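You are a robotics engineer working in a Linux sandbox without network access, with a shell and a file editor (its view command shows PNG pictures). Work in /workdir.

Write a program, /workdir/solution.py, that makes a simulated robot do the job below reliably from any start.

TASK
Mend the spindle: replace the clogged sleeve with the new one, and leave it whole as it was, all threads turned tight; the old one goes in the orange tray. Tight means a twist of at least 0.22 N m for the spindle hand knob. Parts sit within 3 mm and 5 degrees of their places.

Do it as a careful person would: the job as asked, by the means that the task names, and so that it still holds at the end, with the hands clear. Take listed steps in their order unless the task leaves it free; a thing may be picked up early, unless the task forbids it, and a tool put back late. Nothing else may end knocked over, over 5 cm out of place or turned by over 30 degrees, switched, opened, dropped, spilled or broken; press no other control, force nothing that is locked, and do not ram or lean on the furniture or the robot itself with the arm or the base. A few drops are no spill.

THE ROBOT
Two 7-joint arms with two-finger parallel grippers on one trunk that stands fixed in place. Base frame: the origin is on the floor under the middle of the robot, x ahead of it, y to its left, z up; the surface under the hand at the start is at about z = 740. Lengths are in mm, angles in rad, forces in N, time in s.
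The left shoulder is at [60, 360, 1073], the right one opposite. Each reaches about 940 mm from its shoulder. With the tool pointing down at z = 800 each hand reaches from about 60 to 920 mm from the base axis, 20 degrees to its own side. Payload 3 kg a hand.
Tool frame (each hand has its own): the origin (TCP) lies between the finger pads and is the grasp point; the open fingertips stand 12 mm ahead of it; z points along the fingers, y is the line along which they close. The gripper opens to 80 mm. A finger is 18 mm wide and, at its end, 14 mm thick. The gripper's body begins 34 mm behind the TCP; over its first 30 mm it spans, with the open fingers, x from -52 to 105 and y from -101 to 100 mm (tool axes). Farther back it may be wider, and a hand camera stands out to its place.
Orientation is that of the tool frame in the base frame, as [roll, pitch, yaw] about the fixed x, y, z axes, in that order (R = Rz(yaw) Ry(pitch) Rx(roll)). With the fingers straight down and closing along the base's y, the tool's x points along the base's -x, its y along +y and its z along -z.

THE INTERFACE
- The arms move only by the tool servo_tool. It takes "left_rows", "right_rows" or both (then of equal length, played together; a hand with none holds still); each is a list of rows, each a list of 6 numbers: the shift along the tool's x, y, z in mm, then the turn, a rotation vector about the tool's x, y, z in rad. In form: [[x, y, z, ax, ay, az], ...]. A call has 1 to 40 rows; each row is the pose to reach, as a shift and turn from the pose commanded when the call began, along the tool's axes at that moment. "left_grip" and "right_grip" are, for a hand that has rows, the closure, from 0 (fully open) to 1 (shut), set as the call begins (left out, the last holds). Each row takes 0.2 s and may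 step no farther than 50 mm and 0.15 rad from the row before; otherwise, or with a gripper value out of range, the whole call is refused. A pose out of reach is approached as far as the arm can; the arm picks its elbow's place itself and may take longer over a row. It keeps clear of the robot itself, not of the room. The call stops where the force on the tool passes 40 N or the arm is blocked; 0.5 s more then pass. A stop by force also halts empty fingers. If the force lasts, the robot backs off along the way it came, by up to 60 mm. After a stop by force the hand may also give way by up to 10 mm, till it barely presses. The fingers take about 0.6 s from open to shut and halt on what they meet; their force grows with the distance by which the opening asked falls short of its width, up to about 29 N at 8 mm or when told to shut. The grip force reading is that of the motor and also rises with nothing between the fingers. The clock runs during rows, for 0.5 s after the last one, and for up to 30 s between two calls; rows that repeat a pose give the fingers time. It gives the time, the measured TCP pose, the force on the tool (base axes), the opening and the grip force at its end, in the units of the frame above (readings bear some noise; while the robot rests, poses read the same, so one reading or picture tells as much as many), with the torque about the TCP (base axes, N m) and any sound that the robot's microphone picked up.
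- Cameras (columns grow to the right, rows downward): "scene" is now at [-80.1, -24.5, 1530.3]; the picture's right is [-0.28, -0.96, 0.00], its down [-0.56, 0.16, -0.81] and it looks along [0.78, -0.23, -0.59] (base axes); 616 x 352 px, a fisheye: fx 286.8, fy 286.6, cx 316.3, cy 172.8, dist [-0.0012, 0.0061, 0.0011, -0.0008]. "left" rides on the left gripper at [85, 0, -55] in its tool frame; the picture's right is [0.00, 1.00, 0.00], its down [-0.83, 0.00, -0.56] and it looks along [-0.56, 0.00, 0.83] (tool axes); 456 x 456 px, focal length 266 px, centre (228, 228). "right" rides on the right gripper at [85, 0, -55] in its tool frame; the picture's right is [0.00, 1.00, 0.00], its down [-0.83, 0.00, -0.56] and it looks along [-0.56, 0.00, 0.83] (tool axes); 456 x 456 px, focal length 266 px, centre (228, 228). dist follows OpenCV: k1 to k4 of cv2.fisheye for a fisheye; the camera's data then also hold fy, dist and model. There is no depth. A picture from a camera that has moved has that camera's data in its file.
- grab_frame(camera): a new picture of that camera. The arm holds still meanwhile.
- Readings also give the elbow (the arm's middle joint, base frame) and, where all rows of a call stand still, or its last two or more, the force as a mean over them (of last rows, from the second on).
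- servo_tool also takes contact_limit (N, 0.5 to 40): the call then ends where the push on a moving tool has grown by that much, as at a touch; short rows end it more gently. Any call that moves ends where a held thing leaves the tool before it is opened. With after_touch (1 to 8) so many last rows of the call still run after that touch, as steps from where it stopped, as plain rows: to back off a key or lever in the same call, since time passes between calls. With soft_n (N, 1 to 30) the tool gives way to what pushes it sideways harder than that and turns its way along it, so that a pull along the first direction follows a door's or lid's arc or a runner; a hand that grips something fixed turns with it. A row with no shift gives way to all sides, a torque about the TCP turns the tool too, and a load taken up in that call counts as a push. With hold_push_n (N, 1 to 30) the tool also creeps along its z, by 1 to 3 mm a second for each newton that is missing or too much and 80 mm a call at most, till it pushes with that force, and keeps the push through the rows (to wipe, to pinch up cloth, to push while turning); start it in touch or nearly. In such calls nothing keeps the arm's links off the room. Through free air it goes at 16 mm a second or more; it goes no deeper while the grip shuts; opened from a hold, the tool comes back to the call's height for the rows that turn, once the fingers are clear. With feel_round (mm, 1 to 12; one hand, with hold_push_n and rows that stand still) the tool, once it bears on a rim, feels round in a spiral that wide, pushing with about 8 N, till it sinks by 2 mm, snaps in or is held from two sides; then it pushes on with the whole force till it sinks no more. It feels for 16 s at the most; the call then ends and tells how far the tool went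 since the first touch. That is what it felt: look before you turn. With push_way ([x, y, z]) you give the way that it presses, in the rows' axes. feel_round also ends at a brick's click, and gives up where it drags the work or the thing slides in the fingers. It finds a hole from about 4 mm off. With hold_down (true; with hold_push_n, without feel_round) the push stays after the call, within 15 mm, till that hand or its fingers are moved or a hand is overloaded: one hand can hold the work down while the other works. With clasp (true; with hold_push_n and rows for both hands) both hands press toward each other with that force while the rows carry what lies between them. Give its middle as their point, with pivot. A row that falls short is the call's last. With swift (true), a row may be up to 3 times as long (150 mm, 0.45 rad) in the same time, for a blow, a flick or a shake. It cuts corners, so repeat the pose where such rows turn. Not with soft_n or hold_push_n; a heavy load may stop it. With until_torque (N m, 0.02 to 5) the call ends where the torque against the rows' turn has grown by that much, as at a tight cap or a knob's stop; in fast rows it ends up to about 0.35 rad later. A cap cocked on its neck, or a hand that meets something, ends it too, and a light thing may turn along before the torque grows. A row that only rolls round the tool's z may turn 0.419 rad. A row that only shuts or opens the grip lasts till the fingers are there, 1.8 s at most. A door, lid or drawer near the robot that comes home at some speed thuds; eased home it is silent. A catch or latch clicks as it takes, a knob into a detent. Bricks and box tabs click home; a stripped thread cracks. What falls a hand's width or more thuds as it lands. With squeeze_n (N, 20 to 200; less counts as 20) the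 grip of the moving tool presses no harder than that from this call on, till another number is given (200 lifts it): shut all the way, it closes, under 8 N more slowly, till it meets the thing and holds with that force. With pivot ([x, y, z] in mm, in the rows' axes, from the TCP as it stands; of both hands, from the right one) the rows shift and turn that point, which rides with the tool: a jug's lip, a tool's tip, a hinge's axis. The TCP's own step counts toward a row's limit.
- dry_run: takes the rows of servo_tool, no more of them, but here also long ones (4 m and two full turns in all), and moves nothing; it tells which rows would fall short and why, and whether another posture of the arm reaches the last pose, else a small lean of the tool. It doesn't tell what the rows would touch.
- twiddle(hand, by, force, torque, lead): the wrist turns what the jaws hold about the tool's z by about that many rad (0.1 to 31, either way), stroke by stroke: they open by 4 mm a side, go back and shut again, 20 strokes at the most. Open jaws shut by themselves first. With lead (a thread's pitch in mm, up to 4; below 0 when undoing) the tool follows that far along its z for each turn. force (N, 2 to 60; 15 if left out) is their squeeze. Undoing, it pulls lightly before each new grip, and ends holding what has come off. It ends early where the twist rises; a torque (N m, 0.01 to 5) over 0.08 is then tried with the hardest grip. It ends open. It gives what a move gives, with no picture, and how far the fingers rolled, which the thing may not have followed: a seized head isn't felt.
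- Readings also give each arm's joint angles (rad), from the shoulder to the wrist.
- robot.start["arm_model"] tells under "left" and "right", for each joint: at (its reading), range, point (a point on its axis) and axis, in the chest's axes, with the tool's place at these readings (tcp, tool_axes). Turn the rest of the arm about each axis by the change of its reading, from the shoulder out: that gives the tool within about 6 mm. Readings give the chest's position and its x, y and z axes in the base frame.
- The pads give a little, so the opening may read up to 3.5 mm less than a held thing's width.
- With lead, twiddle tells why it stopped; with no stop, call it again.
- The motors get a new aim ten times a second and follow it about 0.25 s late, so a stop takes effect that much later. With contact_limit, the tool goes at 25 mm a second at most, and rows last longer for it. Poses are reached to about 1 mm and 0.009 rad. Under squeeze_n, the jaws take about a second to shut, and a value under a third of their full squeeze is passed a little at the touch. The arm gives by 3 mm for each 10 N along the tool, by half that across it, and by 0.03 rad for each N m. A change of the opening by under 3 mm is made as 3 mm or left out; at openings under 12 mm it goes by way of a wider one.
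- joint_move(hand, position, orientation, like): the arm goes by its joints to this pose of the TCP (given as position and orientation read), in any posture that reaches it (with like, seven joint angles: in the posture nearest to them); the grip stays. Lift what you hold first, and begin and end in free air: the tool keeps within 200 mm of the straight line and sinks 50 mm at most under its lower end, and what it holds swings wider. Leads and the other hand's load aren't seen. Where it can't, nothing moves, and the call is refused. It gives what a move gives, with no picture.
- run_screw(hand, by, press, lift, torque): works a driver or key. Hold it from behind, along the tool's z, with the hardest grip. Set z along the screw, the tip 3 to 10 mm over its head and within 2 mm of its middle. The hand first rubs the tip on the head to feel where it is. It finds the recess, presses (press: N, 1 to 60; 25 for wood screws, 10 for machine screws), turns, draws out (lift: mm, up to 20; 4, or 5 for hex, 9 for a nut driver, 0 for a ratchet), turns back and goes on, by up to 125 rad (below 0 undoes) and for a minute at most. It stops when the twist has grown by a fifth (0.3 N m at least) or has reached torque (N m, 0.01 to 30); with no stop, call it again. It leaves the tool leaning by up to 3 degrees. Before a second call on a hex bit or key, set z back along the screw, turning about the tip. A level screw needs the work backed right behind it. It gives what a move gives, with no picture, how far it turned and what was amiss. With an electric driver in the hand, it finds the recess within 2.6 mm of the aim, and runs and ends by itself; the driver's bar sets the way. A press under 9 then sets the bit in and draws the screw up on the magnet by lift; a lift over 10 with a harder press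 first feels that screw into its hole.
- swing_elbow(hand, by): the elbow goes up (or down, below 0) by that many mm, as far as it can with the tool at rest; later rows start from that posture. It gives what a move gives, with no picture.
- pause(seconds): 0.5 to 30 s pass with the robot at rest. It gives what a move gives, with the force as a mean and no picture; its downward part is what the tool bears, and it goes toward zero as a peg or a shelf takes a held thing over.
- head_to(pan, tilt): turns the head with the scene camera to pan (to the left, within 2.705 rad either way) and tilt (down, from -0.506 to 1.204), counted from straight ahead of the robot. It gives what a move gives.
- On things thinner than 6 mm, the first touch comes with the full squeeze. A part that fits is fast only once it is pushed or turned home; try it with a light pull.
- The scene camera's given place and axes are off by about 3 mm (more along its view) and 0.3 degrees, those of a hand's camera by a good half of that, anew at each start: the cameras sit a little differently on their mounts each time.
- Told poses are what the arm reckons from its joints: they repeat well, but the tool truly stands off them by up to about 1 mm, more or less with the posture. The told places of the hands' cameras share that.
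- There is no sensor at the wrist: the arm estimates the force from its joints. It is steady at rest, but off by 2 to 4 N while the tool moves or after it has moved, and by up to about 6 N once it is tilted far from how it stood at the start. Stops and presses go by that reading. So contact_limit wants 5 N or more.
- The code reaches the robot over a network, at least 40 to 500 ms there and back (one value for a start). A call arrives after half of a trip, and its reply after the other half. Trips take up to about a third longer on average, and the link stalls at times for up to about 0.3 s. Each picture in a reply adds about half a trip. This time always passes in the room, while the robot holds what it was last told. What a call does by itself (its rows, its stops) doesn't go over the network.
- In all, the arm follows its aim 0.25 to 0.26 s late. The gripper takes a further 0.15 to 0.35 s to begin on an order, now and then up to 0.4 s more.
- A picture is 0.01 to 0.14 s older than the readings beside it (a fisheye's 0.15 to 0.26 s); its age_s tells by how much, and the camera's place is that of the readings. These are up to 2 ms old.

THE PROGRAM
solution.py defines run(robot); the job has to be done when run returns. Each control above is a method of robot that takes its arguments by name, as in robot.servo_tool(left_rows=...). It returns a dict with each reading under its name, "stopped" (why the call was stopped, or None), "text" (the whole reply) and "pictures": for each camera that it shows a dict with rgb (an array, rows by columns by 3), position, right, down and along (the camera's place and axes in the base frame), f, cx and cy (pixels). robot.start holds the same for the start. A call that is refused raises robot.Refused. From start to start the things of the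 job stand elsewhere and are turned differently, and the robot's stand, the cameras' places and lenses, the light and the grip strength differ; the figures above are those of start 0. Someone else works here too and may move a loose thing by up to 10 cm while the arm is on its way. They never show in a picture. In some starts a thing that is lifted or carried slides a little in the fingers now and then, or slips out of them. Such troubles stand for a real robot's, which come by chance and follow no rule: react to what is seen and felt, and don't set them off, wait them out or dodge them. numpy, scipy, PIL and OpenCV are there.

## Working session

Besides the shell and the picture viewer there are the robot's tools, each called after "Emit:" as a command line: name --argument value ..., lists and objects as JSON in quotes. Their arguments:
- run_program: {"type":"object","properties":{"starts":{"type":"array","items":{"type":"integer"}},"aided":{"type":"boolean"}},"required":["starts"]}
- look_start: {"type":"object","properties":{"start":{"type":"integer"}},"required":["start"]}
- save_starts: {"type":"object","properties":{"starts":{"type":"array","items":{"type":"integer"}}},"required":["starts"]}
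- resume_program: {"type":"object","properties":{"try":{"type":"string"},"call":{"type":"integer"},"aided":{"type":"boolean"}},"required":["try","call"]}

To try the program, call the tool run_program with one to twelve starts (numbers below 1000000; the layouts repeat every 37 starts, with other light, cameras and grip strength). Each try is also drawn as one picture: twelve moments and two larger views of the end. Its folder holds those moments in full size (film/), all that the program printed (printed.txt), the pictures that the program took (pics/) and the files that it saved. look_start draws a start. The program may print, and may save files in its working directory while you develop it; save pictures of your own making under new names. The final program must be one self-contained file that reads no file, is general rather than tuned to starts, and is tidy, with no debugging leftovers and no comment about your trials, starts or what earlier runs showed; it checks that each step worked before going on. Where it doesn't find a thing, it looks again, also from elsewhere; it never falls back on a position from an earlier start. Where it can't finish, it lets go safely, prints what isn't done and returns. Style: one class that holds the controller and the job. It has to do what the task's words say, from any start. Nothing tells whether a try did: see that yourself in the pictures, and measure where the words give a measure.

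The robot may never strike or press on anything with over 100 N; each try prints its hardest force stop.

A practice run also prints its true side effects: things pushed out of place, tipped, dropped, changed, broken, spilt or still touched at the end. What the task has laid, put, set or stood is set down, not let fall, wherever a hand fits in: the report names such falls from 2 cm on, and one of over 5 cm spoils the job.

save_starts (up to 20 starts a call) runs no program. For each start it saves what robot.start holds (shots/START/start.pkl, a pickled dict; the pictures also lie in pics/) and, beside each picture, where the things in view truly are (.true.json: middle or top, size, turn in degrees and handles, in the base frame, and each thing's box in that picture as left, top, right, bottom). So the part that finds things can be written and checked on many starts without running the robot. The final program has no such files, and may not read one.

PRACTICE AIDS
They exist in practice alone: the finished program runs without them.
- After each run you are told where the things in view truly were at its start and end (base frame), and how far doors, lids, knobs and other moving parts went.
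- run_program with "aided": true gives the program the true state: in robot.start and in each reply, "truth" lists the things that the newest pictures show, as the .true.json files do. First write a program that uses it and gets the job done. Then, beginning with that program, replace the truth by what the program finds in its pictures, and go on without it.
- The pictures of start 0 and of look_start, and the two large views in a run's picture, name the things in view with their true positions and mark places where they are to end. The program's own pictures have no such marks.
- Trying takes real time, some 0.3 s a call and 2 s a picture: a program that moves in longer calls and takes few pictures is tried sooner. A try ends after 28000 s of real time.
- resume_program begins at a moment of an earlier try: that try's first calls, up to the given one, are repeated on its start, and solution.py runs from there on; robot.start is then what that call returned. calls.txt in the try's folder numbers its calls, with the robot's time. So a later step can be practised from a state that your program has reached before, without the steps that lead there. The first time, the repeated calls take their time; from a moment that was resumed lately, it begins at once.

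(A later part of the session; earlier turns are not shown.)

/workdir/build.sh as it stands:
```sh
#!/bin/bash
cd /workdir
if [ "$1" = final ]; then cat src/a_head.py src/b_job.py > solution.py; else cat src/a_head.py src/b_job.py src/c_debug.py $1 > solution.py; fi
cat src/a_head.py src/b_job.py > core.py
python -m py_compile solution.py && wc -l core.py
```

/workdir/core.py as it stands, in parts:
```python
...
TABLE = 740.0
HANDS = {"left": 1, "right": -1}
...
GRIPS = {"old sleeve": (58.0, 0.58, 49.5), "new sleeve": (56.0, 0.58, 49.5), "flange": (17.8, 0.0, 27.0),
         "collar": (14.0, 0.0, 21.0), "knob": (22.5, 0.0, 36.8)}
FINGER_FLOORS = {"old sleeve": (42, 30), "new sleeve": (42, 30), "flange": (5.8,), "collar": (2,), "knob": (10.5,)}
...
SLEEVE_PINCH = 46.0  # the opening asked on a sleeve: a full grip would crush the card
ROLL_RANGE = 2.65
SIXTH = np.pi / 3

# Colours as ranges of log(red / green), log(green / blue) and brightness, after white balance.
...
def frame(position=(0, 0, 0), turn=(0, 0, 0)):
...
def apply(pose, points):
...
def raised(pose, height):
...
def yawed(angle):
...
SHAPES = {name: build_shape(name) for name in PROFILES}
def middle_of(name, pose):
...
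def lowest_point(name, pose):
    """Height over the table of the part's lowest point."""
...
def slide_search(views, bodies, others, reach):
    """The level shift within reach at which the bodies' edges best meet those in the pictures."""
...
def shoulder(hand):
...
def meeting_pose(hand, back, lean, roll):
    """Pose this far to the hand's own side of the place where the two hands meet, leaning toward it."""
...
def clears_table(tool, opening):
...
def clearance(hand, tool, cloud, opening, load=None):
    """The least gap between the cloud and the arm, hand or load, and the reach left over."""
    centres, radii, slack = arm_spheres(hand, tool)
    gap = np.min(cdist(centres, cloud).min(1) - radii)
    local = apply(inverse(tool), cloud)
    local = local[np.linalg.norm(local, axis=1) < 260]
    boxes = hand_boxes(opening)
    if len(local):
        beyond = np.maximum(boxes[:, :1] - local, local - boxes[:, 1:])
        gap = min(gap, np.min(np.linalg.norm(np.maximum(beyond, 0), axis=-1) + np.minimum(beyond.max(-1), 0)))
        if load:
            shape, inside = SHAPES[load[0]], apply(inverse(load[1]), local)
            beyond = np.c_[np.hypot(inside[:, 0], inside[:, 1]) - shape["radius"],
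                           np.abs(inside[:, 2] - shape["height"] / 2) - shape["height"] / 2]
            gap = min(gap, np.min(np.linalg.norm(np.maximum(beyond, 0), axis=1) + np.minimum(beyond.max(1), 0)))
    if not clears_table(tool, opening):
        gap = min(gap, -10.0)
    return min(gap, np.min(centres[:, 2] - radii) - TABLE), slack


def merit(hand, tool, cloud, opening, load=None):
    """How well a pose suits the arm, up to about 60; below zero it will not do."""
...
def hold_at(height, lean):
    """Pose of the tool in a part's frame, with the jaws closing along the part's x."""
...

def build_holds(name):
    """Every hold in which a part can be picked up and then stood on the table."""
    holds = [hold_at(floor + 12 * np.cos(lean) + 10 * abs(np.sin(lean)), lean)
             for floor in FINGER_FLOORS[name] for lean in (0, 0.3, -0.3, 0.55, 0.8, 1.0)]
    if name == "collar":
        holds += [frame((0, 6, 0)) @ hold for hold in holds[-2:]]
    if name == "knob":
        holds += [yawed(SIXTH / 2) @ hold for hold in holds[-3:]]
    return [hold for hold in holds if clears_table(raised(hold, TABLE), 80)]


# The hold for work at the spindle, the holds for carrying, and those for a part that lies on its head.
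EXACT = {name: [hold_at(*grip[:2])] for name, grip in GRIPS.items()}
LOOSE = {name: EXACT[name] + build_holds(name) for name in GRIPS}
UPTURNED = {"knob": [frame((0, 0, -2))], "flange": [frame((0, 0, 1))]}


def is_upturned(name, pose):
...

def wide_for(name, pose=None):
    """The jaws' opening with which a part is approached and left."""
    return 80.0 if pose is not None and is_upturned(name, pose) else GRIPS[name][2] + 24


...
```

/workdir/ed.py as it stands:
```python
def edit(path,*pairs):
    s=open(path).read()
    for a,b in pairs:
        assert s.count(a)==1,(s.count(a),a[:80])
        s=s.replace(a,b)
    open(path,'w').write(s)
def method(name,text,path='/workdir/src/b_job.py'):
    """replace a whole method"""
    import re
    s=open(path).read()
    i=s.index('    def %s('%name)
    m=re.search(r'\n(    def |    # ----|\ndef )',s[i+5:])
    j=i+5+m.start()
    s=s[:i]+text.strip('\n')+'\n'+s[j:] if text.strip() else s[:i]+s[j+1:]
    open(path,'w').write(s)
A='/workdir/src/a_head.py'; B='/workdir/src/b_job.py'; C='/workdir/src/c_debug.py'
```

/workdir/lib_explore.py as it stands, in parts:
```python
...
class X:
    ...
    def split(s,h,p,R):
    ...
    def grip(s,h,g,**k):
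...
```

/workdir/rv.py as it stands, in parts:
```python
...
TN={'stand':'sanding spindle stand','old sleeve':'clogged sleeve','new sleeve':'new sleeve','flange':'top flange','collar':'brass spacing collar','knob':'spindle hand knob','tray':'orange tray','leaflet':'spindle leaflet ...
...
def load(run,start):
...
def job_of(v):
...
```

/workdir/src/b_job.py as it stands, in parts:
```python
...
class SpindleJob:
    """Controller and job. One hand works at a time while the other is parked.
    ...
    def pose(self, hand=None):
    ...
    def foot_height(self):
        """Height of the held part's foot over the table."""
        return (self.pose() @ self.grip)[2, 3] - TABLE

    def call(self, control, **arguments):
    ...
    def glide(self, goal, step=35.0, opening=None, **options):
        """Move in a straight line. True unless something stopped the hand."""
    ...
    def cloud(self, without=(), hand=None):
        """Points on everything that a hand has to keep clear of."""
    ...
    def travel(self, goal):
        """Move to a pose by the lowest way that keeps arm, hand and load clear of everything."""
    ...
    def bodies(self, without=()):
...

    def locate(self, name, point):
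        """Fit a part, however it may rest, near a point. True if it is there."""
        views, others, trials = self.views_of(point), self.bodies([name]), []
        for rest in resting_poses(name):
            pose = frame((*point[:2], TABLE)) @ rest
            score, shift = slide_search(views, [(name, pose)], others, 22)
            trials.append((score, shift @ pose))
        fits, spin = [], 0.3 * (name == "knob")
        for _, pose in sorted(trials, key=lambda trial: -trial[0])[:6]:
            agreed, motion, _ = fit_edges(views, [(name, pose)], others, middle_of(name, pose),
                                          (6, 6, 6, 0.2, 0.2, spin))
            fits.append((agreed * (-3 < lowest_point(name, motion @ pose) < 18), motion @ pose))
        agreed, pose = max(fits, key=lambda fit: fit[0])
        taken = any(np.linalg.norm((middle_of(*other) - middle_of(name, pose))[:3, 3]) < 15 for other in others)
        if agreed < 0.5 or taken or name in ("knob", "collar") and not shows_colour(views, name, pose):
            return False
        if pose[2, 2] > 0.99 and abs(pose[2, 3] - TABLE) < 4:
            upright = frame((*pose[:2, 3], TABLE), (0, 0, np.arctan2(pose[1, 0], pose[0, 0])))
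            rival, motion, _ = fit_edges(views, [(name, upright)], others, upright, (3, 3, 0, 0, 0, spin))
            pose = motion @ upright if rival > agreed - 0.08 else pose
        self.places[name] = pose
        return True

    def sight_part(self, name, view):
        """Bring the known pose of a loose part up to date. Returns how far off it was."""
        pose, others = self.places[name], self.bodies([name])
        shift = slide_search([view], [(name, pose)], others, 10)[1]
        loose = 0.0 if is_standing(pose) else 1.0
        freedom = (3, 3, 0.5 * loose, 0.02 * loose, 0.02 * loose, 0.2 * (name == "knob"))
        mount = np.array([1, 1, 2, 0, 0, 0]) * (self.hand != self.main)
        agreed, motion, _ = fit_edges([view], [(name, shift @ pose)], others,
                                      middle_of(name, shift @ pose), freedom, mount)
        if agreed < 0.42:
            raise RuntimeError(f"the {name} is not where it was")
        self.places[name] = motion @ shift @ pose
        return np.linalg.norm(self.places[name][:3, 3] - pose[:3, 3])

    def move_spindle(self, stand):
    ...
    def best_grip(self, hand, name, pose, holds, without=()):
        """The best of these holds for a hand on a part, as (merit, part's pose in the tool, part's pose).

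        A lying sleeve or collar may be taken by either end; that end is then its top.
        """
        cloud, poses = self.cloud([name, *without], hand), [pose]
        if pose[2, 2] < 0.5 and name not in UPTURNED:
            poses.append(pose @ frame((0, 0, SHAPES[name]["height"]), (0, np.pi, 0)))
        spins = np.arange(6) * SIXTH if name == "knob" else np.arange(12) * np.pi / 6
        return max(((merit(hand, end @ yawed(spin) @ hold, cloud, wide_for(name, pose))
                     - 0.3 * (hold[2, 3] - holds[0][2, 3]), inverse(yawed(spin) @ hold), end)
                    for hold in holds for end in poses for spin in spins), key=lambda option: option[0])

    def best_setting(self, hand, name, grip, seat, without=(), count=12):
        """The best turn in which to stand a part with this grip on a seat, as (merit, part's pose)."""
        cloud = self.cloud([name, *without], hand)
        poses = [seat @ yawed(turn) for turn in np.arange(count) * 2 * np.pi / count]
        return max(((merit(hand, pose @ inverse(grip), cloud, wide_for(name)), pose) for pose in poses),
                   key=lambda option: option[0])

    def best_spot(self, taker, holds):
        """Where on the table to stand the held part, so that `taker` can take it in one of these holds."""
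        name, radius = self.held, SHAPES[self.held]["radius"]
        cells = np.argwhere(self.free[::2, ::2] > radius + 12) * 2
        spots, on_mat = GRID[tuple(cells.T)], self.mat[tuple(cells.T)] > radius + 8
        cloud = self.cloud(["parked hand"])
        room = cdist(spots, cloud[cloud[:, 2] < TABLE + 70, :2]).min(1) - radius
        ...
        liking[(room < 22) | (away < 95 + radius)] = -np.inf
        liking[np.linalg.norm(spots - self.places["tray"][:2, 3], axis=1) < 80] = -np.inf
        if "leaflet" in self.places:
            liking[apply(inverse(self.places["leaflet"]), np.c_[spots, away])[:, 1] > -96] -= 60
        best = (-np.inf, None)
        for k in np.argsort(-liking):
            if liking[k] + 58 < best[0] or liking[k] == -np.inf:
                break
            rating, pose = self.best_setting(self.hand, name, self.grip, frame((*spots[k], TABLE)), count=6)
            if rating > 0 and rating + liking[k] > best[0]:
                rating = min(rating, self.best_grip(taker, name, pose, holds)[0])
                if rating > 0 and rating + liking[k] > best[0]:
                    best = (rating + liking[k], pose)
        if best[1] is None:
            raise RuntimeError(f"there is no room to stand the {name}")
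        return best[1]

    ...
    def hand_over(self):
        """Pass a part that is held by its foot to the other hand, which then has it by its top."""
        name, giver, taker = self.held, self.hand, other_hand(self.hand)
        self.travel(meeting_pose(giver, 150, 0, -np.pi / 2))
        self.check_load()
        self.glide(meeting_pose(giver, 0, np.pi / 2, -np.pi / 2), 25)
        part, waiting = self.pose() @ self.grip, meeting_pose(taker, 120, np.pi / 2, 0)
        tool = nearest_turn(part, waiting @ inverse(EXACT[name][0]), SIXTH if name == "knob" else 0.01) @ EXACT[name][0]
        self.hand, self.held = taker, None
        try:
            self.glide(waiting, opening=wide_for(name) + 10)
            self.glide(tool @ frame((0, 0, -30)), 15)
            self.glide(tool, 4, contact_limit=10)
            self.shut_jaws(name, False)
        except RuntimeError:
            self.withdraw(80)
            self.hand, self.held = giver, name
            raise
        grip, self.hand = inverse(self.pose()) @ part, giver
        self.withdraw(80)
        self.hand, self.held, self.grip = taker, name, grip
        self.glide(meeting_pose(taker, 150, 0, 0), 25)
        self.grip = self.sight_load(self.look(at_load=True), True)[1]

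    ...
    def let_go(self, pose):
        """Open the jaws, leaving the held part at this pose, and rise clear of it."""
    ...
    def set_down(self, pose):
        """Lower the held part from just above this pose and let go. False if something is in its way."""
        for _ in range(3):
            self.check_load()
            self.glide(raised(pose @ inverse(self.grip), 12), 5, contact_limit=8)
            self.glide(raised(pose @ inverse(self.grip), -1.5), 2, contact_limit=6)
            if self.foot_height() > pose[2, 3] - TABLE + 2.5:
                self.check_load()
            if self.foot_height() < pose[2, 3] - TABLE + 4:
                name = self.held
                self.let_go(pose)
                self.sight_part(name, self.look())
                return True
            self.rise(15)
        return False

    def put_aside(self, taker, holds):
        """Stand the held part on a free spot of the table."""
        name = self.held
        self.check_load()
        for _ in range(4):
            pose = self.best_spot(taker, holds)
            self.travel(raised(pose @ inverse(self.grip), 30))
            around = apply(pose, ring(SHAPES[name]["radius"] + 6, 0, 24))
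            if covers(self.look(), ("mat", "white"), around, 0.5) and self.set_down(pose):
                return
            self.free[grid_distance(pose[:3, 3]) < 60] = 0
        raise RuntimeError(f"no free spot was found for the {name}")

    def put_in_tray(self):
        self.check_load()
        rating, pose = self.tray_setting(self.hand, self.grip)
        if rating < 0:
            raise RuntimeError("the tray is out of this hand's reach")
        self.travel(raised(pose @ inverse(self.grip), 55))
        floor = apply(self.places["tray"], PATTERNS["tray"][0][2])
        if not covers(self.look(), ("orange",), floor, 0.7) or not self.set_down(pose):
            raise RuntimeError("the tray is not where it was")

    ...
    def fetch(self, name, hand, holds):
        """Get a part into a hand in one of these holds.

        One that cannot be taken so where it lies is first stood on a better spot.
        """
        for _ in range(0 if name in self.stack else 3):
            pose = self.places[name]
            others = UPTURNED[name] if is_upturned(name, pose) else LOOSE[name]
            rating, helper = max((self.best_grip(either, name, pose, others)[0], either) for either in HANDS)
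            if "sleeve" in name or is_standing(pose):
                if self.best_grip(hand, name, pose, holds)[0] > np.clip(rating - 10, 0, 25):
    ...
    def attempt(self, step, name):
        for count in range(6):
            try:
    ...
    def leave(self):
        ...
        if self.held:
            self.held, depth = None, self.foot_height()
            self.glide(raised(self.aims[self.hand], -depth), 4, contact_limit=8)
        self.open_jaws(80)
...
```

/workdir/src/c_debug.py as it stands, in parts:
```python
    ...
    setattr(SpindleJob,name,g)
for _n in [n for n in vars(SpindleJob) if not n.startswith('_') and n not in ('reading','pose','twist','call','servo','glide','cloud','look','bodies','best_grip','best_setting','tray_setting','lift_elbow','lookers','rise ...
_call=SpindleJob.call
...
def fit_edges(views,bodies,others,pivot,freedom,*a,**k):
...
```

```bash
cd /workdir && cat > e1.py <<'E'
from ed import *
edit(A,
('''    gap = np.min(cdist(centres, cloud).min(1) - radii)
''','''    gap = np.min(cdist(centres, cloud).min(1) - radii) - ARM_MARGIN
'''),
('''ROLL_RANGE = 2.65
''','''ROLL_RANGE = 2.65
ARM_MARGIN = 10.0  # for what the model of the forearm may be off by
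'''),
('''def build_holds(name):
    """Every hold in which a part can be picked up and then stood on the table."""
    holds = [hold_at(floor + 12 * np.cos(lean) + 10 * abs(np.sin(lean)), lean)
             for floor in FINGER_FLOORS[name] for lean in (0, 0.3, -0.3, 0.55, 0.8, 1.0)]
    if name == "collar":
        holds += [frame((0, 6, 0)) @ hold for hold in holds[-2:]]
    if name == "knob":
        holds += [yawed(SIXTH / 2) @ hold for hold in holds[-3:]]
    return [hold for hold in holds if clears_table(raised(hold, TABLE), 80)]
''','''def build_holds(name, floors):
    """Holds of every lean, with the fingertips reaching down to these heights."""
    holds = [hold_at(floor + 12 * np.cos(lean) + 10 * abs(np.sin(lean)), lean)
             for floor in floors for lean in (0, 0.3, -0.3, 0.55, 0.8, 1.0)]
    if name == "collar":
        holds += [frame((0, 6, 0)) @ hold for hold in holds[-2:]]
    if name == "knob":
        holds += [yawed(SIXTH / 2) @ hold for hold in holds[-3:]]
    return [hold for hold in holds if clears_table(raised(hold, TABLE), 80)]


def other_end(name):
    """The frame at a part's top, looking back along its axis."""
    return frame((0, 0, SHAPES[name]["height"]), (0, np.pi, 0))
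'''),
('''LOOSE = {name: EXACT[name] + build_holds(name) for name in GRIPS}
UPTURNED = {"knob": [frame((0, 0, -2))], "flange": [frame((0, 0, 1))]}
''','''LOOSE = {name: EXACT[name] + build_holds(name, FINGER_FLOORS[name]) for name in GRIPS}
UPTURNED = {name: [other_end(name) @ hold for hold in build_holds(name, [floor])]
            for name, floor in (("knob", 15.3), ("flange", 2.2))}
'''),
('''    return 80.0 if pose is not None and is_upturned(name, pose) else GRIPS[name][2] + 24''',
'''    if pose is not None and is_upturned(name, pose):
        return {"knob": 42.0, "flange": 76.0}[name]
    return GRIPS[name][2] + 24'''))
edit(B,
('''pose @ frame((0, 0, SHAPES[name]["height"]), (0, np.pi, 0)))
        spins = np.arange(6) * SIXTH if name == "knob" else np.arange(12) * np.pi / 6
''','''pose @ other_end(name))
        lobed = name == "knob" and not is_upturned(name, pose)
        spins = np.arange(6) * SIXTH if lobed else np.arange(18) * np.pi / 9
'''),
('''        self.glide(meeting_pose(giver, 0, np.pi / 2, -np.pi / 2), 25)
''','''        slant = np.arctan2(-self.grip[0, 2], self.grip[2, 2])
        self.glide(meeting_pose(giver, 0, np.pi / 2 - slant, -np.pi / 2), 25)
'''),
('''            fits.append((agreed * (-3 < lowest_point(name, motion @ pose) < 18), motion @ pose))
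''','''            floor = lowest_point(name, motion @ pose)
            fits.append((agreed - 0.04 * max(0, -2 - floor, floor - 16), raised(motion @ pose, max(0, -floor))))
'''),
('''abs(pose[2, 3] - TABLE) < 4:''','''pose[2, 3] < TABLE + 6:'''),
('''upright, (3, 3, 0, 0, 0, spin))
''','''upright, (3, 3, 0, 0, 0, spin),
                                         self.mount_doubt())
'''),
('''        pose, others = self.places[name], self.bodies([name])
        shift = slide_search([view], [(name, pose)], others, 10)[1]
''','''        pose, others = self.places[name], self.bodies([name])
        turns = np.arange(-2, 2) * SIXTH / 4 if name == "knob" else [0.0]
        _, shift, turn = max(((*slide_search([view], [(name, pose @ yawed(turn))], others, 10), turn)
                              for turn in turns), key=lambda trial: trial[0])
        start = shift @ pose @ yawed(turn)
'''),
('''        mount = np.array([1, 1, 2, 0, 0, 0]) * (self.hand != self.main)
        agreed, motion, _ = fit_edges([view], [(name, shift @ pose)], others,
                                      middle_of(name, shift @ pose), freedom, mount)
''','''        agreed, motion, _ = fit_edges([view], [(name, start)], others, middle_of(name, start), freedom,
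                                      self.mount_doubt())
'''),
('''        self.places[name] = motion @ shift @ pose
        return np.linalg.norm(self.places[name][:3, 3] - pose[:3, 3])
''','''        self.places[name] = motion @ start
        return np.linalg.norm(self.places[name][:3, 3] - pose[:3, 3])
'''),
('''    def locate(self, name, point):''','''    def mount_doubt(self):
        """How far the moving hand's camera may be off: only that of the main hand has been measured."""
        return np.array([1, 1, 2, 0, 0, 0]) * (self.hand != self.main)

    def locate(self, name, point):'''),
('for count in range(6):','for count in range(9):'))
edit(C,("'settle','xx'","'settle','mount_doubt','xx'"))
E
python e1.py && ./build.sh && python t12.py; cat runs/023_start100/printed.txt; grep -n -E "^ *(> locate|< locate|#[0-9]* look)" runs/023_start100/log.txt | sed -n 10,30p | cut -c1-120
```

```text
1644 core.py
5.596702927802358 [np.float64(0.77)]
0.9665224703158793 [np.float64(0.89)]
100 knob True [np.float64(0.64), np.float64(0.64), np.float64(0.59), np.float64(0.88), np.float64(0.64), np.float64(0.6)] (array([685.24, 171.58, 767.25]), array([ 0.02, -0.01, -1.  ]))
106 new sleeve True [np.float64(0.76), np.float64(0.51), np.float64(0.49), np.float64(0.35), np.float64(0.38), np.float64(0.58)] (array([ 634.94, -262.9 ,  748.61]), array([-0.19, -0.19,  0.96]))
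10 old sleeve True [np.float64(0.8), np.float64(0.8), np.float64(0.43), np.float64(0.44), np.float64(0.41), np.float64(0.51), np.float64(0.8)] (array([ 562.04, -352.99,  740.  ]), array([0., 0., 1.]))
Stopping: the new sleeve was not found. Not done: remove knob, remove collar, remove flange, scrap old sleeve, mount new sleeve, mount flange, mount collar, fasten knob, confirm scrapped old sleeve
cpu 9
75:    #33 look left  stand e[1.6 2.1 0. ] tilt0 yaw136.0; old sleeve e[1.6 2.1 0.5] tilt0 yaw136.0; new sleeve e[-9.  -
80:    #35 look left  stand e[1.6 2.1 0. ] tilt0 yaw136.0; old sleeve e[1.6 2.1 0.5] tilt0 yaw136.0; new sleeve e[-9.  -
85:    #37 look left  stand e[1.6 2.1 0. ] tilt0 yaw136.0; old sleeve e[1.6 2.1 0.5] tilt0 yaw136.0; new sleeve e[-9.  -
91:    #40 look left  stand e[1.6 2.1 0. ] tilt0 yaw136.0; old sleeve e[1.6 2.1 0.5] tilt0 yaw136.0; new sleeve e[-9.  -
97:  > locate new sleeve [ 720.  -180.   767.5] 
104:      #44 look right  stand e[0.6 0.1 0. ] tilt0 yaw136.0;
107:      #46 look right  stand e[0.6 0.1 0. ] tilt0 yaw136.0;
115:  < locate False
119:    #48 look right  stand e[0.6 0.1 0. ] tilt0 yaw136.0;
122:    #50 look right  stand e[0.6 0.1 0. ] tilt0 yaw136.0;
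126:  > locate new sleeve [ 735. -185.  740.] 
130:      #52 look right  stand e[0.6 0.1 0. ] tilt0 yaw136.0;
133:      #54 look right  stand e[0.6 0.1 0. ] tilt0 yaw136.0;
141:  < locate False
142:  > locate new sleeve [ 705. -195.  740.] 
146:      #56 look right  stand e[0.6 0.1 0. ] tilt0 yaw136.0;
149:      #58 look right  stand e[0.6 0.1 0. ] tilt0 yaw136.0;
157:  < locate False
158:  > locate new sleeve [ 735. -215.  740.] 
162:      #60 look right  stand e[0.6 0.1 0. ] tilt0 yaw136.0;
165:      #62 look right  stand e[0.6 0.1 0. ] tilt0 yaw136.0;
```

```bash
cd /workdir && cat > t22.py <<'E'
from rv import *
import collections,time
rng=np.random.default_rng(0); stat=collections.defaultdict(list)
def loc(run,s,ns,name,pt):
    V=load(run,s); vs=[job_of(V[n])[1] for n in ns]; J=job_of(V[ns[0]])[0]; J.views_of=lambda p:vs; J.main='x'
    r=J.locate(name,np.array(pt,float)); print(s,name,r,r and (J.places[name][:3,3],J.places[name][:3,2]),V[ns[0]]['truth'][TN[name]]['centre'])
loc('023',100,(44,46),'new sleeve',(720,-180,740))
dirs=sorted(glob.glob('runs/02[03]_start*'))
for d in dirs:
    run,s=d[5:8],int(d.split('start')[1]); V=load(run,s); v=V[max(V)]; J,_=job_of(v); J.held=None
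    base={k:J.places[k] for k in ('stand','tray','leaflet') if k in J.places}
    for name in ('knob','collar','flange','new sleeve'):
        R=SHAPES[name]['radius']; H=SHAPES[name]['height']
        rests={'up':frame()}
        if name in UPTURNED: rests['down']=other_end(name)
        if name=='knob':
            rests['side']=frame((0,0,19),(0,np.pi/2,0))@frame((0,0,-H/2)); rests['tilt']=frame((0,0,17.5),(0,1.0,0))@frame((0,0,-H/2))
        elif name!='flange': rests['side']=frame((0,0,R),(0,np.pi/2,0))@frame((0,0,-H/2))
        for kind,rest in rests.items():
            for _ in range(3):
                J.places=dict(base); cl=J.cloud(['parked hand']); low=cl[cl[:,2]<TABLE+45]
                while True:
                    p=base['stand'][:2,3]+rng.normal(0,90,2)
                    if cdist([p],low[:,:2]).min()>R+1 and np.linalg.norm(p-base['stand'][:2,3])>72+R: break
                pose=frame((*p,TABLE),(0,0,rng.uniform(0,6.28)))@rest
                holds=UPTURNED[name] if is_upturned(name,pose) else LOOSE[name]
                r=max(J.best_grip(h,name,pose,holds)[0] for h in HANDS)
                reach=min(np.linalg.norm(p-shoulder(h)[:2]) for h in HANDS)
                stat[name,kind].append(r)
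                if r<0: print('  fail',s,name,kind,p.round(),'r %.0f reach %.0f room %.0f stand %.0f'%(r,reach,cdist([p],low[:,:2]).min()-R,np.linalg.norm(p-base['stand'][:2,3])))
for k,v in stat.items(): print(k,len(v),np.mean(np.array(v)>0).round(2),np.median(v).round())
E
time python t22.py > o.txt; head -1 o.txt; tail -11 o.txt; grep fail o.txt | sort -k3,5 | cut -c1-90 | head -90
```

```text
100 new sleeve True (array([ 735.43, -178.67,  746.61]), array([-0.17,  0.19,  0.97])) [729.0, -174.0, 773.0]
  fail 118 new sleeve side [731. -20.] r -17 reach 752 room 34 stand 131
('knob', 'up') 72 0.78 39.0
('knob', 'down') 72 0.83 44.0
('knob', 'side') 72 0.0 -23.0
('knob', 'tilt') 72 0.44 -13.0
('collar', 'up') 72 0.76 32.0
('collar', 'side') 72 0.0 -21.0
('flange', 'up') 72 0.88 40.0
('flange', 'down') 72 0.82 45.0
('new sleeve', 'up') 72 0.88 58.0
('new sleeve', 'side') 72 0.0 -17.0
  fail 1 collar side [ 965. -171.] r -38 reach 924 room 120 stand 203
  fail 10 collar side [ 614. -126.] r -21 reach 601 room 105 stand 188
  fail 104 collar side [ 649. -281.] r -21 reach 594 room 30 stand 215
  fail 105 collar side [ 807. -157.] r -21 reach 774 room 152 stand 235
  fail 106 collar side [ 657. -105.] r -21 reach 649 room 115 stand 198
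  fail 107 collar side [ 747. -133.] r -21 reach 724 room 37 stand 119
  fail 107 collar side [ 850. -285.] r -21 reach 794 room 199 stand 282
  fail 108 collar side [ 629. -151.] r -21 reach 606 room 42 stand 125
  fail 108 collar side [ 641. -166.] r -21 reach 612 room 51 stand 134
  fail 108 collar side [ 742. -174.] r -21 reach 707 room 61 stand 144
  fail 112 collar side [ 743. -191.] r -21 reach 704 room 66 stand 149
  fail 113 collar side [ 526. -105.] r -21 reach 531 room 4 stand 87
  fail 113 collar side [ 557. -156.] r -21 reach 537 room 30 stand 113
  fail 113 collar side [ 635. -127.] r -21 reach 620 room 7 stand 90
  fail 114 collar side [ 833. -127.] r -21 reach 807 room 48 stand 130
  fail 116 collar side [ 646. -201.] r -21 reach 607 room 54 stand 137
  fail 116 collar side [ 872. -324.] r -21 reach 813 room 165 stand 247
  fail 101 collar side [254.   6.] r -21 reach 403 room 271 stand 353
  fail 10 collar side [321.  55.] r -21 reach 401 room 76 stand 159
  fail 10 collar side [349. -53.] r -21 reach 422 room 42 stand 124
  fail 2 collar side [386. -23.] r -21 reach 469 room 125 stand 208
  fail 115 collar side [391.  33.] r -21 reach 465 room 12 stand 94
  fail 103 collar side [455.  83.] r -21 reach 483 room 70 stand 153
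  fail 2 collar side [477. -41.] r -21 reach 525 room 33 stand 116
  fail 103 collar side [480.  83.] r -21 reach 503 room 45 stand 128
  fail 73 collar side [515. -89.] r -21 reach 529 room 119 stand 202
  fail 115 collar side [521. -35.] r -21 reach 564 room 49 stand 131
  fail 104 collar side [549. -21.] r -21 reach 595 room 1 stand 83
  fail 104 collar side [577. 122.] r -21 reach 569 room 112 stand 195
  fail 101 collar side [588. 101.] r -21 reach 588 room 55 stand 138
  fail 73 collar side [593. -40.] r -21 reach 622 room 40 stand 122
  fail 45 collar side [594. -32.] r -21 reach 627 room 8 stand 152
  fail 109 collar side [619. 159.] r -21 reach 594 room 39 stand 122
  fail 115 collar side [623. 138.] r -21 reach 605 room 80 stand 162
  fail 117 collar side [633.  12.] r -37 reach 671 room 23 stand 104
  fail 111 collar side [637. 218.] r -27 reach 595 room 55 stand 138
  fail 105 collar side [651.   5.] r -49 reach 689 room 38 stand 124
  fail 118 collar side [653.  87.] r -21 reach 652 room 20 stand 102
  fail 109 collar side [654. -82.] r -21 reach 656 room 67 stand 150
  fail 100 collar side [659.  25.] r -21 reach 686 room 29 stand 180
  fail 118 collar side [667. 266.] r -34 reach 615 room 78 stand 179
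  fail 114 collar side [671. -69.] r -21 reach 677 room 13 stand 96
  fail 100 collar side [677. 177.] r -41 reach 643 room 62 stand 148
  fail 114 collar side [679.  18.] r -21 reach 707 room 4 stand 86
  fail 106 collar side [685. 149.] r -21 reach 660 room 26 stand 108
  fail 105 collar side [686. 140.] r -29 reach 663 room 15 stand 98
  fail 103 collar side [688. 162.] r -21 reach 659 room 32 stand 115
  fail 100 collar side [700. 246.] r -24 reach 650 room 59 stand 170
  fail 111 collar side [702. 246.] r -27 reach 652 room 23 stand 105
  fail 111 collar side [707.  44.] r -39 reach 721 room 48 stand 130
  fail 101 collar side [731. -71.] r -21 reach 731 room 43 stand 131
  fail 100 collar side [734. 178.] r -24 reach 698 room 16 stand 98
  fail 109 collar side [734. -31.] r -23 reach 750 room 20 stand 102
  fail 112 collar side [735.  63.] r -57 reach 738 room 52 stand 134
  fail 100 collar side [741.  60.] r -24 reach 744 room 10 stand 93
  fail 45 collar side [765. 158.] r -41 reach 733 room 23 stand 105
  fail 73 collar side [781. 175.] r -28 reach 745 room 10 stand 181
  fail 45 collar side [782. 116.] r -21 reach 762 room 8 stand 90
  fail 2 collar side [783.  11.] r -24 reach 803 room 7 stand 200
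  fail 106 collar side [785. 192.] r -39 reach 744 room 46 stand 129
  fail 117 collar side [795.  66.] r -36 reach 791 room 3 stand 86
  fail 106 collar side [798. 151.] r -21 reach 767 room 14 stand 95
  fail 116 collar side [799.  65.] r -25 reach 796 room 100 stand 182
  fail 100 collar side [842.  22.] r -43 reach 851 room 18 stand 101
  fail 1 collar side [862.  38.] r -45 reach 864 room 27 stand 109
  fail 117 collar side [875. -40.] r -42 reach 876 room 62 stand 144
  fail 1 collar side [885. -48.] r -59 reach 882 room 2 stand 84
  fail 106 collar side [887.  86.] r -26 reach 871 room 51 stand 134
  fail 112 collar side [891. -89.] r -45 reach 875 room 14 stand 96
  fail 107 collar side [907.  55.] r -43 reach 901 room 73 stand 155
  fail 106 collar side [922.  -7.] r -43 reach 931 room 100 stand 183
  fail 118 collar side [993. 108.] r -75 reach 967 room 159 stand 241
  fail 107 collar up [ 892. -100.] r -26 reach 871 room 67 stand 150
  fail 112 collar up [ 899. -139.] r -13 reach 868 room 46 stand 129
  fail 105 collar up [663.  99.] r -16 reach 657 room 14 stand 97
  fail 2 collar up [709. -17.] r -14 reach 734 room 13 stand 120
  fail 118 collar up [839.  58.] r -12 reach 835 room 18 stand 100
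  fail 114 collar up [847. -44.] r -17 reach 848 room 13 stand 95
  fail 106 collar up [859.  36.] r -19 reach 862 room 27 stand 109
  fail 114 collar up [876. -38.] r -20 reach 877 room 37 stand 122
  fail 100 collar up [897. 241.] r -11 reach 845 room 44 stand 148
  fail 100 collar up [905. 135.] r -33 reach 875 room 12 stand 94
  fail 106 collar up [909. 209.] r -11 reach 862 room 111 stand 211
  fail 105 collar up [913.   9.] r -48 reach 923 room 88 stand 170
  fail 100 collar up [915. 243.] r -14 reach 863 room 44 stand 160
  fail 112 collar up [917.  51.] r -50 reach 911 room 74 stand 156
  fail 116 collar up [944. -49.] r -56 reach 937 room 122 stand 205
  fail 112 collar up [951.  22.] r -67 reach 953 room 85 stand 168
  fail 118 collar up [976.  82.] r -69 reach 957 room 143 stand 226
  fail 116 flange down [ 904. -156.] r -18 reach 868 room 64 stand 162
real	1m12.257s
user	1m12.330s
sys	0m0.104s
```

```bash
cd /workdir && ls -d runs/*_start* | cut -c6-8 | sort | uniq -c | tr '\n' ' '; echo; cat > t23.py <<'E'
import glob,re,sys
for f in sorted(glob.glob('runs/*_start*/log.txt')):
    if len(sys.argv)>1 and f[5:8] not in sys.argv[1:]: continue
    L=open(f).read().split('\n')
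    for i,l in enumerate(L):
        if 'left the tool' in l:
            name=next((re.search(r"the ([a-z ]+) left the f",x).group(1) for x in L[i:i+8] if 'left the fingers' in x),None)
            pos=re.search(r'\[([-\d., ]+)\]',l).group(1)
            after=[re.search(name+r' e\[[^;]*;',x).group(0) for x in L[i:i+60] if name and ' look ' in x and name+' e[' in x]
            print(f[5:-8],name,pos,after[:1])
E
python t23.py
```

```text
      1 002       1 004       1 005       1 006       1 007       1 008       1 009       1 010       1 011       1 012       1 013       6 014      12 015       4 016       4 017       6 018       6 019      12 020       1 021       1 022      12 023 
018_start1 None 669.1, -294.6, 802.5 []
018_start1 None 669.1, -294.1, 801.5 []
018_start82 None 679.4, -168.9, 806.7 []
019_start10 collar 465.5, -9.6, 886.2 ['collar e[ -1.8  34.8 -91.3] tilt0 yaw-131.0;']
020_start107 flange 809.5, -260.2, 902.4 ['flange e[-41.2 242.5  79.6] tilt0 yaw122.0;']
020_start107 collar 800.1, -191.2, 871.2 ['collar e[ 0.2 -0.4 -0.6] tilt0 yaw117.0;']
023_start112 knob 815.6, -111.1, 919.0 ['knob e[-70.7  90.1 109.5] tilt180 yaw-125.0;']
023_start117 knob 737.1, 2.2, 919.6 ['knob e[151.5 203.5 109.5] tilt180 yaw-112.0;']
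023_start117 knob 638.5, 110.6, 898.3 ['knob e[  -1.7 -164.1  109.5] tilt180 yaw78.0;']
023_start118 new sleeve 657.7, -36.2, 965.5 ['new sleeve e[ 64.5 171.7  13.5] tilt0 yaw-27.0;']
```

```bash
cd /workdir && cat > e2.py <<'E'
from ed import *
edit(A,
('''    if name == "collar":
        holds += [frame((0, 6, 0)) @ hold for hold in holds[-2:]]
    if name == "knob":
        holds += [yawed(SIXTH / 2) @ hold for hold in holds[-3:]]
''',''),
('''# The hold for work at the spindle, the holds for carrying, and those for a part that lies on its head.
''','''# The hold for work at the spindle, the holds for carrying, and those for a part on its head or its side.
'''),
('''(("knob", 15.3), ("flange", 2.2))}

''','''(("knob", 15.3), ("flange", 2.2))}
FALLEN = {name: [frame((0, aside, 0)) @ hold_at(height, lean) for lean in (1.0, 1.15, 1.3)]
          for name, height, aside in (("old sleeve", 42, 0), ("new sleeve", 42, 0), ("collar", 13, 6.5),
                                      ("knob", 20, 0))}

'''),
('''def wide_for(name, pose=None):''','''def is_fallen(name, pose):
    return name in FALLEN and abs(pose[2, 2] - 0.1) <= 0.6


def holds_for(name, pose):
    return (UPTURNED if is_upturned(name, pose) else FALLEN if is_fallen(name, pose) else LOOSE)[name]


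def stance(name, grip):
    """The pose in the tool of the spot on which a part with this grip would be set down.

    One that was picked up lying comes down on the edge of its foot and tips upright by itself.
    """
    grip = grip @ other_end(name) if grip[2, 2] > 0.2 else grip
    lean = np.arctan2(grip[0, 2], -grip[2, 2])
    if lean < 1.07:
        return grip
    spot = frame(grip[:3, 3], (0, lean - 0.9, 0)) @ frame(-grip[:3, 3]) @ grip
    return spot @ frame((0, 0, apply(inverse(spot) @ grip, SHAPES[name]["mesh"])[..., 2].min()))


def wide_for(name, pose=None):'''))
edit(B,
('''        cloud, poses = self.cloud([name, *without], hand), [pose]
        if pose[2, 2] < 0.5 and name not in UPTURNED:
            poses.append(pose @ other_end(name))
        lobed = name == "knob" and not is_upturned(name, pose)
        spins = np.arange(6) * SIXTH if lobed else np.arange(18) * np.pi / 9
        return max(((merit(hand, end @ yawed(spin) @ hold, cloud, wide_for(name, pose))
                     - 0.3 * (hold[2, 3] - holds[0][2, 3]), inverse(yawed(spin) @ hold), end)
                    for hold in holds for end in poses for spin in spins), key=lambda option: option[0])
''','''        cloud = self.cloud([name, *without], hand)
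        if is_fallen(name, pose):
            ends = [pose] if name == "knob" else [pose, pose @ other_end(name)]
            ways = [(end, np.arctan2(-end[2, 0], end[2, 1])) for end in ends]
        else:
            count = 6 if name == "knob" and not is_upturned(name, pose) else 18
            ways = [(pose, spin) for spin in np.arange(count) * 2 * np.pi / count]
        return max(((merit(hand, end @ yawed(spin) @ hold, cloud, wide_for(name, pose))
                     - 0.3 * (hold[2, 3] - holds[0][2, 3]), inverse(yawed(spin) @ hold), end)
                    for hold in holds for end, spin in ways), key=lambda option: option[0])
'''),
('''        return (self.pose() @ self.grip)[2, 3] - TABLE
''','''        return (self.pose() @ stance(self.held, self.grip))[2, 3] - TABLE

    def tool_for(self, spot):
        """The tool's pose with which the held part is set down on this spot."""
        return spot @ inverse(stance(self.held, self.grip))
'''),
('''self.best_setting(self.hand, name, self.grip, frame((*spots[k], TABLE)), count=6)''',
 '''self.best_setting(self.hand, name, stance(name, self.grip), frame((*spots[k], TABLE)),
                                             count=6)'''),
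('''raised(pose @ inverse(self.grip), 12)''','''raised(self.tool_for(pose), 12)'''),
('''raised(pose @ inverse(self.grip), -1.5)''','''raised(self.tool_for(pose), -1.5)'''),
('''raised(pose @ inverse(self.grip), 30)''','''raised(self.tool_for(pose), 30)'''),
('''raised(pose @ inverse(self.grip), 55)''','''raised(self.tool_for(pose), 55)'''),
('''            others = UPTURNED[name] if is_upturned(name, pose) else LOOSE[name]
''','''            others = holds_for(name, pose)
'''),
('''            self.held, depth = None, self.foot_height()
''','''            depth, self.held = self.foot_height(), None
'''))
edit(C,("'mount_doubt'","'mount_doubt','tool_for'"))
E
python e2.py && ./build.sh && grep -n "foot_height" src/b_job.py | cut -c1-140; sed -i 's/holds=UPTURNED\[name\] if is_upturned(name,pose) else LOOSE\[name\]/holds=holds_for(name,pose)/' t22.py; python - <<'E'
from core import *
np.set_printoptions(precision=2,suppress=True)
for n,H in FALLEN.items():
    for h in H:
        s=stance(n,inverse(h)); t=raised(inverse(s),TABLE); print(n,t[:3,3],t[:3,2],(t@inverse(h))[:3,2],clears_table(t,80),round(lowest_point(n,t@inverse(h)),2))
E
python t22.py > o.txt; tail -10 o.txt;  grep fail o.txt | awk '{r=0;for(i=1;i<=NF;i++)if($i=="reach")r=$(i+1); if(r<820)print}' | sort -k3,5 | cut -c1-90 | head -60
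```

```text
1671 core.py
42:    def foot_height(self):
611:            lift = (0, 0, SHAFT_TOP + 12 - self.foot_height())
659:            if self.foot_height() > pose[2, 3] - TABLE + 2.5:
661:            if self.foot_height() < pose[2, 3] - TABLE + 4:
746:                self.glide(self.over_shaft(turn, self.foot_height() + 2, trial), 3)
748:            if self.foot_height() > self.lowest_foot() + 2 and trial % 6 == 0:
750:            if self.foot_height() < self.lowest_foot() + 2:
787:        self.places["knob"] = raised(self.places["stand"], self.foot_height())
807:        if self.foot_height() < SHAFT_TOP - 3 or not self.comes_free():
936:        clear = SHAFT_TOP + 25 - (self.foot_height() if self.held else self.pose()[2, 3] - TABLE)
986:            depth, self.held = self.foot_height(), None
old sleeve [  0.  -0. 782.] [-0.   -0.84 -0.54] [ 0. -0.  1.] True 0.0
old sleeve [ -0.   -10.39 786.95] [-0.   -0.78 -0.62] [-0.   -0.25  0.97] True 0.0
old sleeve [ -0.   -16.36 788.54] [-0.   -0.78 -0.62] [-0.   -0.39  0.92] True 0.0
new sleeve [  0.  -0. 782.] [-0.   -0.84 -0.54] [ 0. -0.  1.] True 0.0
new sleeve [ -0.   -10.39 786.95] [-0.   -0.78 -0.62] [-0.   -0.25  0.97] True 0.0
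new sleeve [ -0.   -16.36 788.54] [-0.   -0.78 -0.62] [-0.   -0.39  0.92] True 0.0
collar [  0.    6.5 753. ] [-0.   -0.84 -0.54] [ 0. -0.  1.] False 0.0
collar [ -0.     3.08 756.88] [-0.   -0.78 -0.62] [-0.   -0.25  0.97] True 0.0
collar [ -0.     0.92 758.71] [-0.   -0.78 -0.62] [-0.   -0.39  0.92] True 0.0
knob [ -0.  -0. 760.] [-0.   -0.84 -0.54] [ 0. -0.  1.] True 0.0
knob [ -0.    -4.95 761.78] [-0.   -0.78 -0.62] [-0.   -0.25  0.97] True 0.0
knob [ -0.    -7.79 762.2 ] [-0.   -0.78 -0.62] [-0.   -0.39  0.92] True 0.0
('knob', 'up') 72 0.78 36.0
('knob', 'down') 72 0.83 44.0
('knob', 'side') 72 0.35 -16.0
('knob', 'tilt') 72 0.54 20.0
('collar', 'up') 72 0.76 32.0
('collar', 'side') 72 0.53 20.0
('flange', 'up') 72 0.88 40.0
('flange', 'down') 72 0.82 45.0
('new sleeve', 'up') 72 0.88 58.0
('new sleeve', 'side') 72 0.56 26.0
  fail 113 collar side [ 557. -156.] r -15 reach 537 room 30 stand 113
  fail 113 collar side [ 635. -127.] r -19 reach 620 room 7 stand 90
  fail 116 collar side [ 646. -201.] r -21 reach 607 room 54 stand 137
  fail 104 collar side [549. -21.] r -12 reach 595 room 1 stand 83
  fail 109 collar side [619. 159.] r -10 reach 594 room 39 stand 122
  fail 117 collar side [633.  12.] r -32 reach 671 room 23 stand 104
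  fail 111 collar side [637. 218.] r -27 reach 595 room 55 stand 138
  fail 105 collar side [651.   5.] r -25 reach 689 room 38 stand 124
  fail 118 collar side [653.  87.] r -16 reach 652 room 20 stand 102
  fail 100 collar side [659.  25.] r -12 reach 686 room 29 stand 180
  fail 118 collar side [667. 266.] r -10 reach 615 room 78 stand 179
  fail 100 collar side [677. 177.] r -10 reach 643 room 62 stand 148
  fail 106 collar side [685. 149.] r -10 reach 660 room 26 stand 108
  fail 105 collar side [686. 140.] r -36 reach 663 room 15 stand 98
  fail 101 collar side [731. -71.] r -21 reach 731 room 43 stand 131
  fail 100 collar side [734. 178.] r -17 reach 698 room 16 stand 98
  fail 109 collar side [734. -31.] r -17 reach 750 room 20 stand 102
  fail 112 collar side [735.  63.] r -17 reach 738 room 52 stand 134
  fail 100 collar side [741.  60.] r -13 reach 744 room 10 stand 93
  fail 73 collar side [781. 175.] r -16 reach 745 room 10 stand 181
  fail 45 collar side [782. 116.] r -14 reach 762 room 8 stand 90
  fail 2 collar side [783.  11.] r -36 reach 803 room 7 stand 200
  fail 106 collar side [785. 192.] r -10 reach 744 room 46 stand 129
  fail 117 collar side [795.  66.] r -27 reach 791 room 3 stand 86
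  fail 105 collar up [663.  99.] r -16 reach 657 room 14 stand 97
  fail 2 collar up [709. -17.] r -14 reach 734 room 13 stand 120
  fail 104 knob side [ 621. -181.] r -25 reach 589 room 21 stand 112
  fail 108 knob side [ 819. -133.] r -60 reach 792 room 70 stand 162
  fail 116 knob side [ 644. -130.] r -35 reach 628 room 15 stand 106
  fail 116 knob side [ 825. -244.] r -29 reach 773 room 62 stand 154
  fail 2 knob side [ 678. -160.] r -13 reach 650 room 42 stand 141
  fail 115 knob side [374.  -6.] r -34 reach 473 room 41 stand 132
  fail 103 knob side [515. 138.] r -21 reach 506 room 18 stand 109
  fail 2 knob side [523.  62.] r -30 reach 551 room 38 stand 130
  fail 108 knob side [561.  70.] r -20 reach 579 room 61 stand 167
  fail 10 knob side [562.  -6.] r -12 reach 614 room 4 stand 96
  fail 45 knob side [592. 111.] r -34 reach 587 room 26 stand 119
  fail 106 knob side [608. 240.] r -53 reach 561 room 15 stand 227
  fail 45 knob side [614. 118.] r -55 reach 605 room 10 stand 101
  fail 107 knob side [626. -83.] r -10 reach 631 room 66 stand 157
  fail 114 knob side [640.  59.] r -14 reach 653 room 50 stand 141
  fail 111 knob side [671. 218.] r -27 reach 627 room 18 stand 108
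  fail 112 knob side [674.  61.] r -10 reach 684 room 19 stand 171
  fail 101 knob side [691.  14.] r -40 reach 720 room 8 stand 99
  fail 73 knob side [694.  -2.] r -22 reach 728 room 10 stand 101
  fail 45 knob side [715. 206.] r -14 reach 673 room 22 stand 135
  fail 100 knob side [716.  29.] r -30 reach 735 room 41 stand 132
  fail 114 knob side [719.  68.] r -39 reach 720 room 7 stand 98
  fail 100 knob side [726. 170.] r -13 reach 693 room 8 stand 100
  fail 109 knob side [738. -39.] r -15 reach 750 room 20 stand 112
  fail 118 knob side [742. 253.] r -16 reach 691 room 53 stand 144
  fail 106 knob side [775. 169.] r -26 reach 740 room 12 stand 104
  fail 114 knob side [782.  72.] r -17 reach 777 room 7 stand 99
  fail 109 knob side [788.  82.] r -17 reach 780 room 6 stand 97
  fail 111 knob side [789. -77.] r -49 reach 782 room 148 stand 240
  fail 116 knob side [790.  38.] r -34 reach 798 room 61 stand 153
  fail 107 knob side [796. 106.] r -10 reach 778 room 32 stand 124
  fail 117 knob side [802. 117.] r -15 reach 780 room 40 stand 132
  fail 106 knob side [830. 157.] r -15 reach 797 room 26 stand 118
  fail 104 knob tilt [ 663. -241.] r -12 reach 615 room 2 stand 179
```

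```bash
cd /workdir && sed -i 's/for lean in (1.0, 1.15, 1.3)\]/for lean in (1.12, 1.3)]/' src/a_head.py && cat > src/x5.py <<'E'

_done=set(); _pa=SpindleJob.put_aside
def _topple(s):
    name=s.held; _done.add(name); pose=s.best_spot(s.main,EXACT[name]); tilt={'knob':1.1,'collar':1.25,'flange':2.0,'new sleeve':1.1}[name]
    best=[]
    for turn in np.arange(24)*np.pi/12:
        for sign in (1,-1):
            for h in (0,6,12,20,30,45,60,80,100):
                tool=frame(pose[:3,3])@yawed(turn)@inverse(s.grip); part=tool@s.grip
                tool=tool@frame(turn=(0,sign*tilt,0)); tool=raised(tool,3+h-lowest_point(name,tool@s.grip))
                m=merit(s.hand,tool,s.cloud(),60,(name,s.grip))
                if m>8: best.append((m-h,len(best),tool)); break
    tool=max(best)[2]; s.travel(raised(tool,40)); s.glide(tool,8); s.let_go(tool@s.grip)
    raise RuntimeError('toppled '+name)
def _p(s,taker,holds):
    if s.held not in _done and s.held!='old sleeve': _topple(s)
    return _pa(s,taker,holds)
SpindleJob.put_aside=_p
_so=SpindleJob.slip_on
def _s(s):
    if s.held not in _done: _topple(s)
    return _so(s)
SpindleJob.slip_on=_s
E
./build.sh src/x5.py
```

```text
1671 core.py
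```

Emit:
run_program --starts '[2,73,103]' --aided true

```text
start 2: the program ran to its end; ended at 323 s after 176 calls; force stops 0; side effects: spindle flange is still touched; picture: runs/024_start2/film.png
truly, at the start (base frame, mm): sanding spindle stand middle [592.0, -48.0, 800.0], turned -140.0 degrees; new sleeve middle [674.0, 287.0, 773.0], turned 124.0 degrees; top flange middle [592.0, -48.0, 827.0], turned -140.0 degrees; brass spacing collar middle [592.0, -48.0, 842.0], turned -140.0 degrees; spindle hand knob middle [592.0, -48.0, 863.0], turned -140.0 degrees; clogged sleeve middle [592.0, -48.0, 791.0], turned -140.0 degrees; scrap tray top [604.0, -359.0, 744.0], turned -75.0 degrees; orange tray middle [604.0, -359.0, 757.0], turned -75.0 degrees; sleeve board middle [600.0, 240.0, 745.0], turned -90.0 degrees
truly, at the end (base frame, mm): 
Trouble: toppled knob.
Trouble: toppled collar.
FAILED ValueError('max() iterable argument is empty')
cpu 11

start 73: the program ran to its end; ended at 260 s after 172 calls; force stops 0; side effects: spindle flange is still touched; picture: runs/024_start73/film.png
truly, at the start (base frame, mm): sanding spindle stand middle [630.0, 76.0, 800.0], turned -89.0 degrees; new sleeve middle [700.0, 240.0, 778.0], turned -90.0 degrees; top flange middle [630.0, 76.0, 827.0], turned -89.0 degrees; brass spacing collar middle [630.0, 76.0, 842.0], turned -89.0 degrees; spindle hand knob middle [630.0, 76.0, 863.0], turned -89.0 degrees; clogged sleeve middle [630.0, 76.0, 791.0], turned -89.0 degrees; scrap tray top [645.0, -289.0, 744.0], turned -101.0 degrees; sleeve board middle [700.0, 240.0, 745.0], turned -90.0 degrees; orange tray middle [645.0, -289.0, 757.0],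 turned -101.0 degrees
truly, at the end (base frame, mm): 
Trouble: toppled knob.
Trouble: toppled collar.
FAILED ValueError('max() iterable argument is empty')
cpu 10

start 103: the program ran to its end; ended at 342 s after 222 calls; force stops 0; side effects: none; picture: runs/024_start103/film.png
truly, at the start (base frame, mm): sanding spindle stand middle [609.0, 81.0, 800.0], turned -145.0 degrees; new sleeve middle [726.0, 321.0, 774.0], turned -100.0 degrees; top flange middle [609.0, 81.0, 827.0], turned -145.0 degrees; brass spacing collar middle [609.0, 81.0, 842.0], turned -145.0 degrees; spindle hand knob middle [609.0, 81.0, 863.0], turned -145.0 degrees; clogged sleeve middle [609.0, 81.0, 791.0], turned -145.0 degrees; scrap tray top [613.0, -290.0, 744.0], turned -84.0 degrees; sleeve board middle [650.0, 290.0, 745.0], turned -90.0 degrees; orange tray middle [613.0, -290.0, 757.0], turned -84.0 degrees
truly, at the end (base frame, mm): 
Trouble: toppled knob.
Trouble: toppled collar.
Stopping: the collar was not found. Not done: remove collar, remove flange, scrap old sleeve, mount new sleeve, mount flange, mount collar, fasten knob, confirm scrapped old sleeve
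cpu 12
```

```bash
cd /workdir && for s in 2 73 103; do echo == $s; grep -E "^ *(> (locate|search_part)|< locate|!)|look.*(knob|collar) e.*tilt[1-9]" runs/024_start$s/log.txt | sed -e 's/^ *//' -e 's/stand e[^;]*;//' | cut -c1-150 | awk '!/look/ || c++%4==0' | head -24; done
```

```text
== 2
> search_part new sleeve 
> locate new sleeve [665.  280.  767.5] 
< locate True
! remove RuntimeError('toppled knob')
#140 look right   new sleeve e[-1.4 -0.8  0.1] tilt15 yaw124.0; knob e[129.8  64.  106.5] tilt58 yaw-24.0;
> search_part knob 
> locate knob [ 466.01 -106.    767.6 ] 
< locate True
! remove RuntimeError('toppled collar')
> search_part collar 
> locate collar [ 437.29 -201.96  775.58] 
< locate True
#169 look right   new sleeve e[-1.4 -0.8  0.1] tilt15 yaw124.0; knob e[-0.2  0.2  0.4] tilt58 yaw-24.0;
! remove ValueError('max() iterable argument is empty')
== 73
> search_part new sleeve 
> locate new sleeve [695.  235.  767.5] 
< locate True
! remove RuntimeError('toppled knob')
#135 look left   knob e[129.4 -30.2 106.5] tilt58 yaw-100.0;
> search_part knob 
> locate knob [494.65 108.04 767.6 ] 
< locate True
! remove RuntimeError('toppled collar')
> search_part collar 
> locate collar [444.55 172.08 785.58] 
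< locate True
! remove ValueError('max() iterable argument is empty')
== 103
> search_part new sleeve 
> locate new sleeve [715.  315.  767.5] 
< locate True
! remove RuntimeError('toppled knob')
#140 look left   new sleeve e[-0.2 -0.6 -0.4] tilt17 yaw-100.0; knob e[  70.2 -126.2  106.5] tilt58 yaw170.0;
> search_part knob 
> locate knob [538.46 202.22 767.6 ] 
< locate True
! remove RuntimeError('toppled collar')
> search_part collar 
> locate collar [473.83 105.51 775.58] 
< locate False
> locate collar [455.  85. 740.] 
< locate False
> locate collar [ 620. -275.  740.] 
< locate False
> locate collar [ 625. -305.  740.] 
< locate False
! search_part LookupError('the collar was not found')
! recover LookupError('the collar was not found')
```

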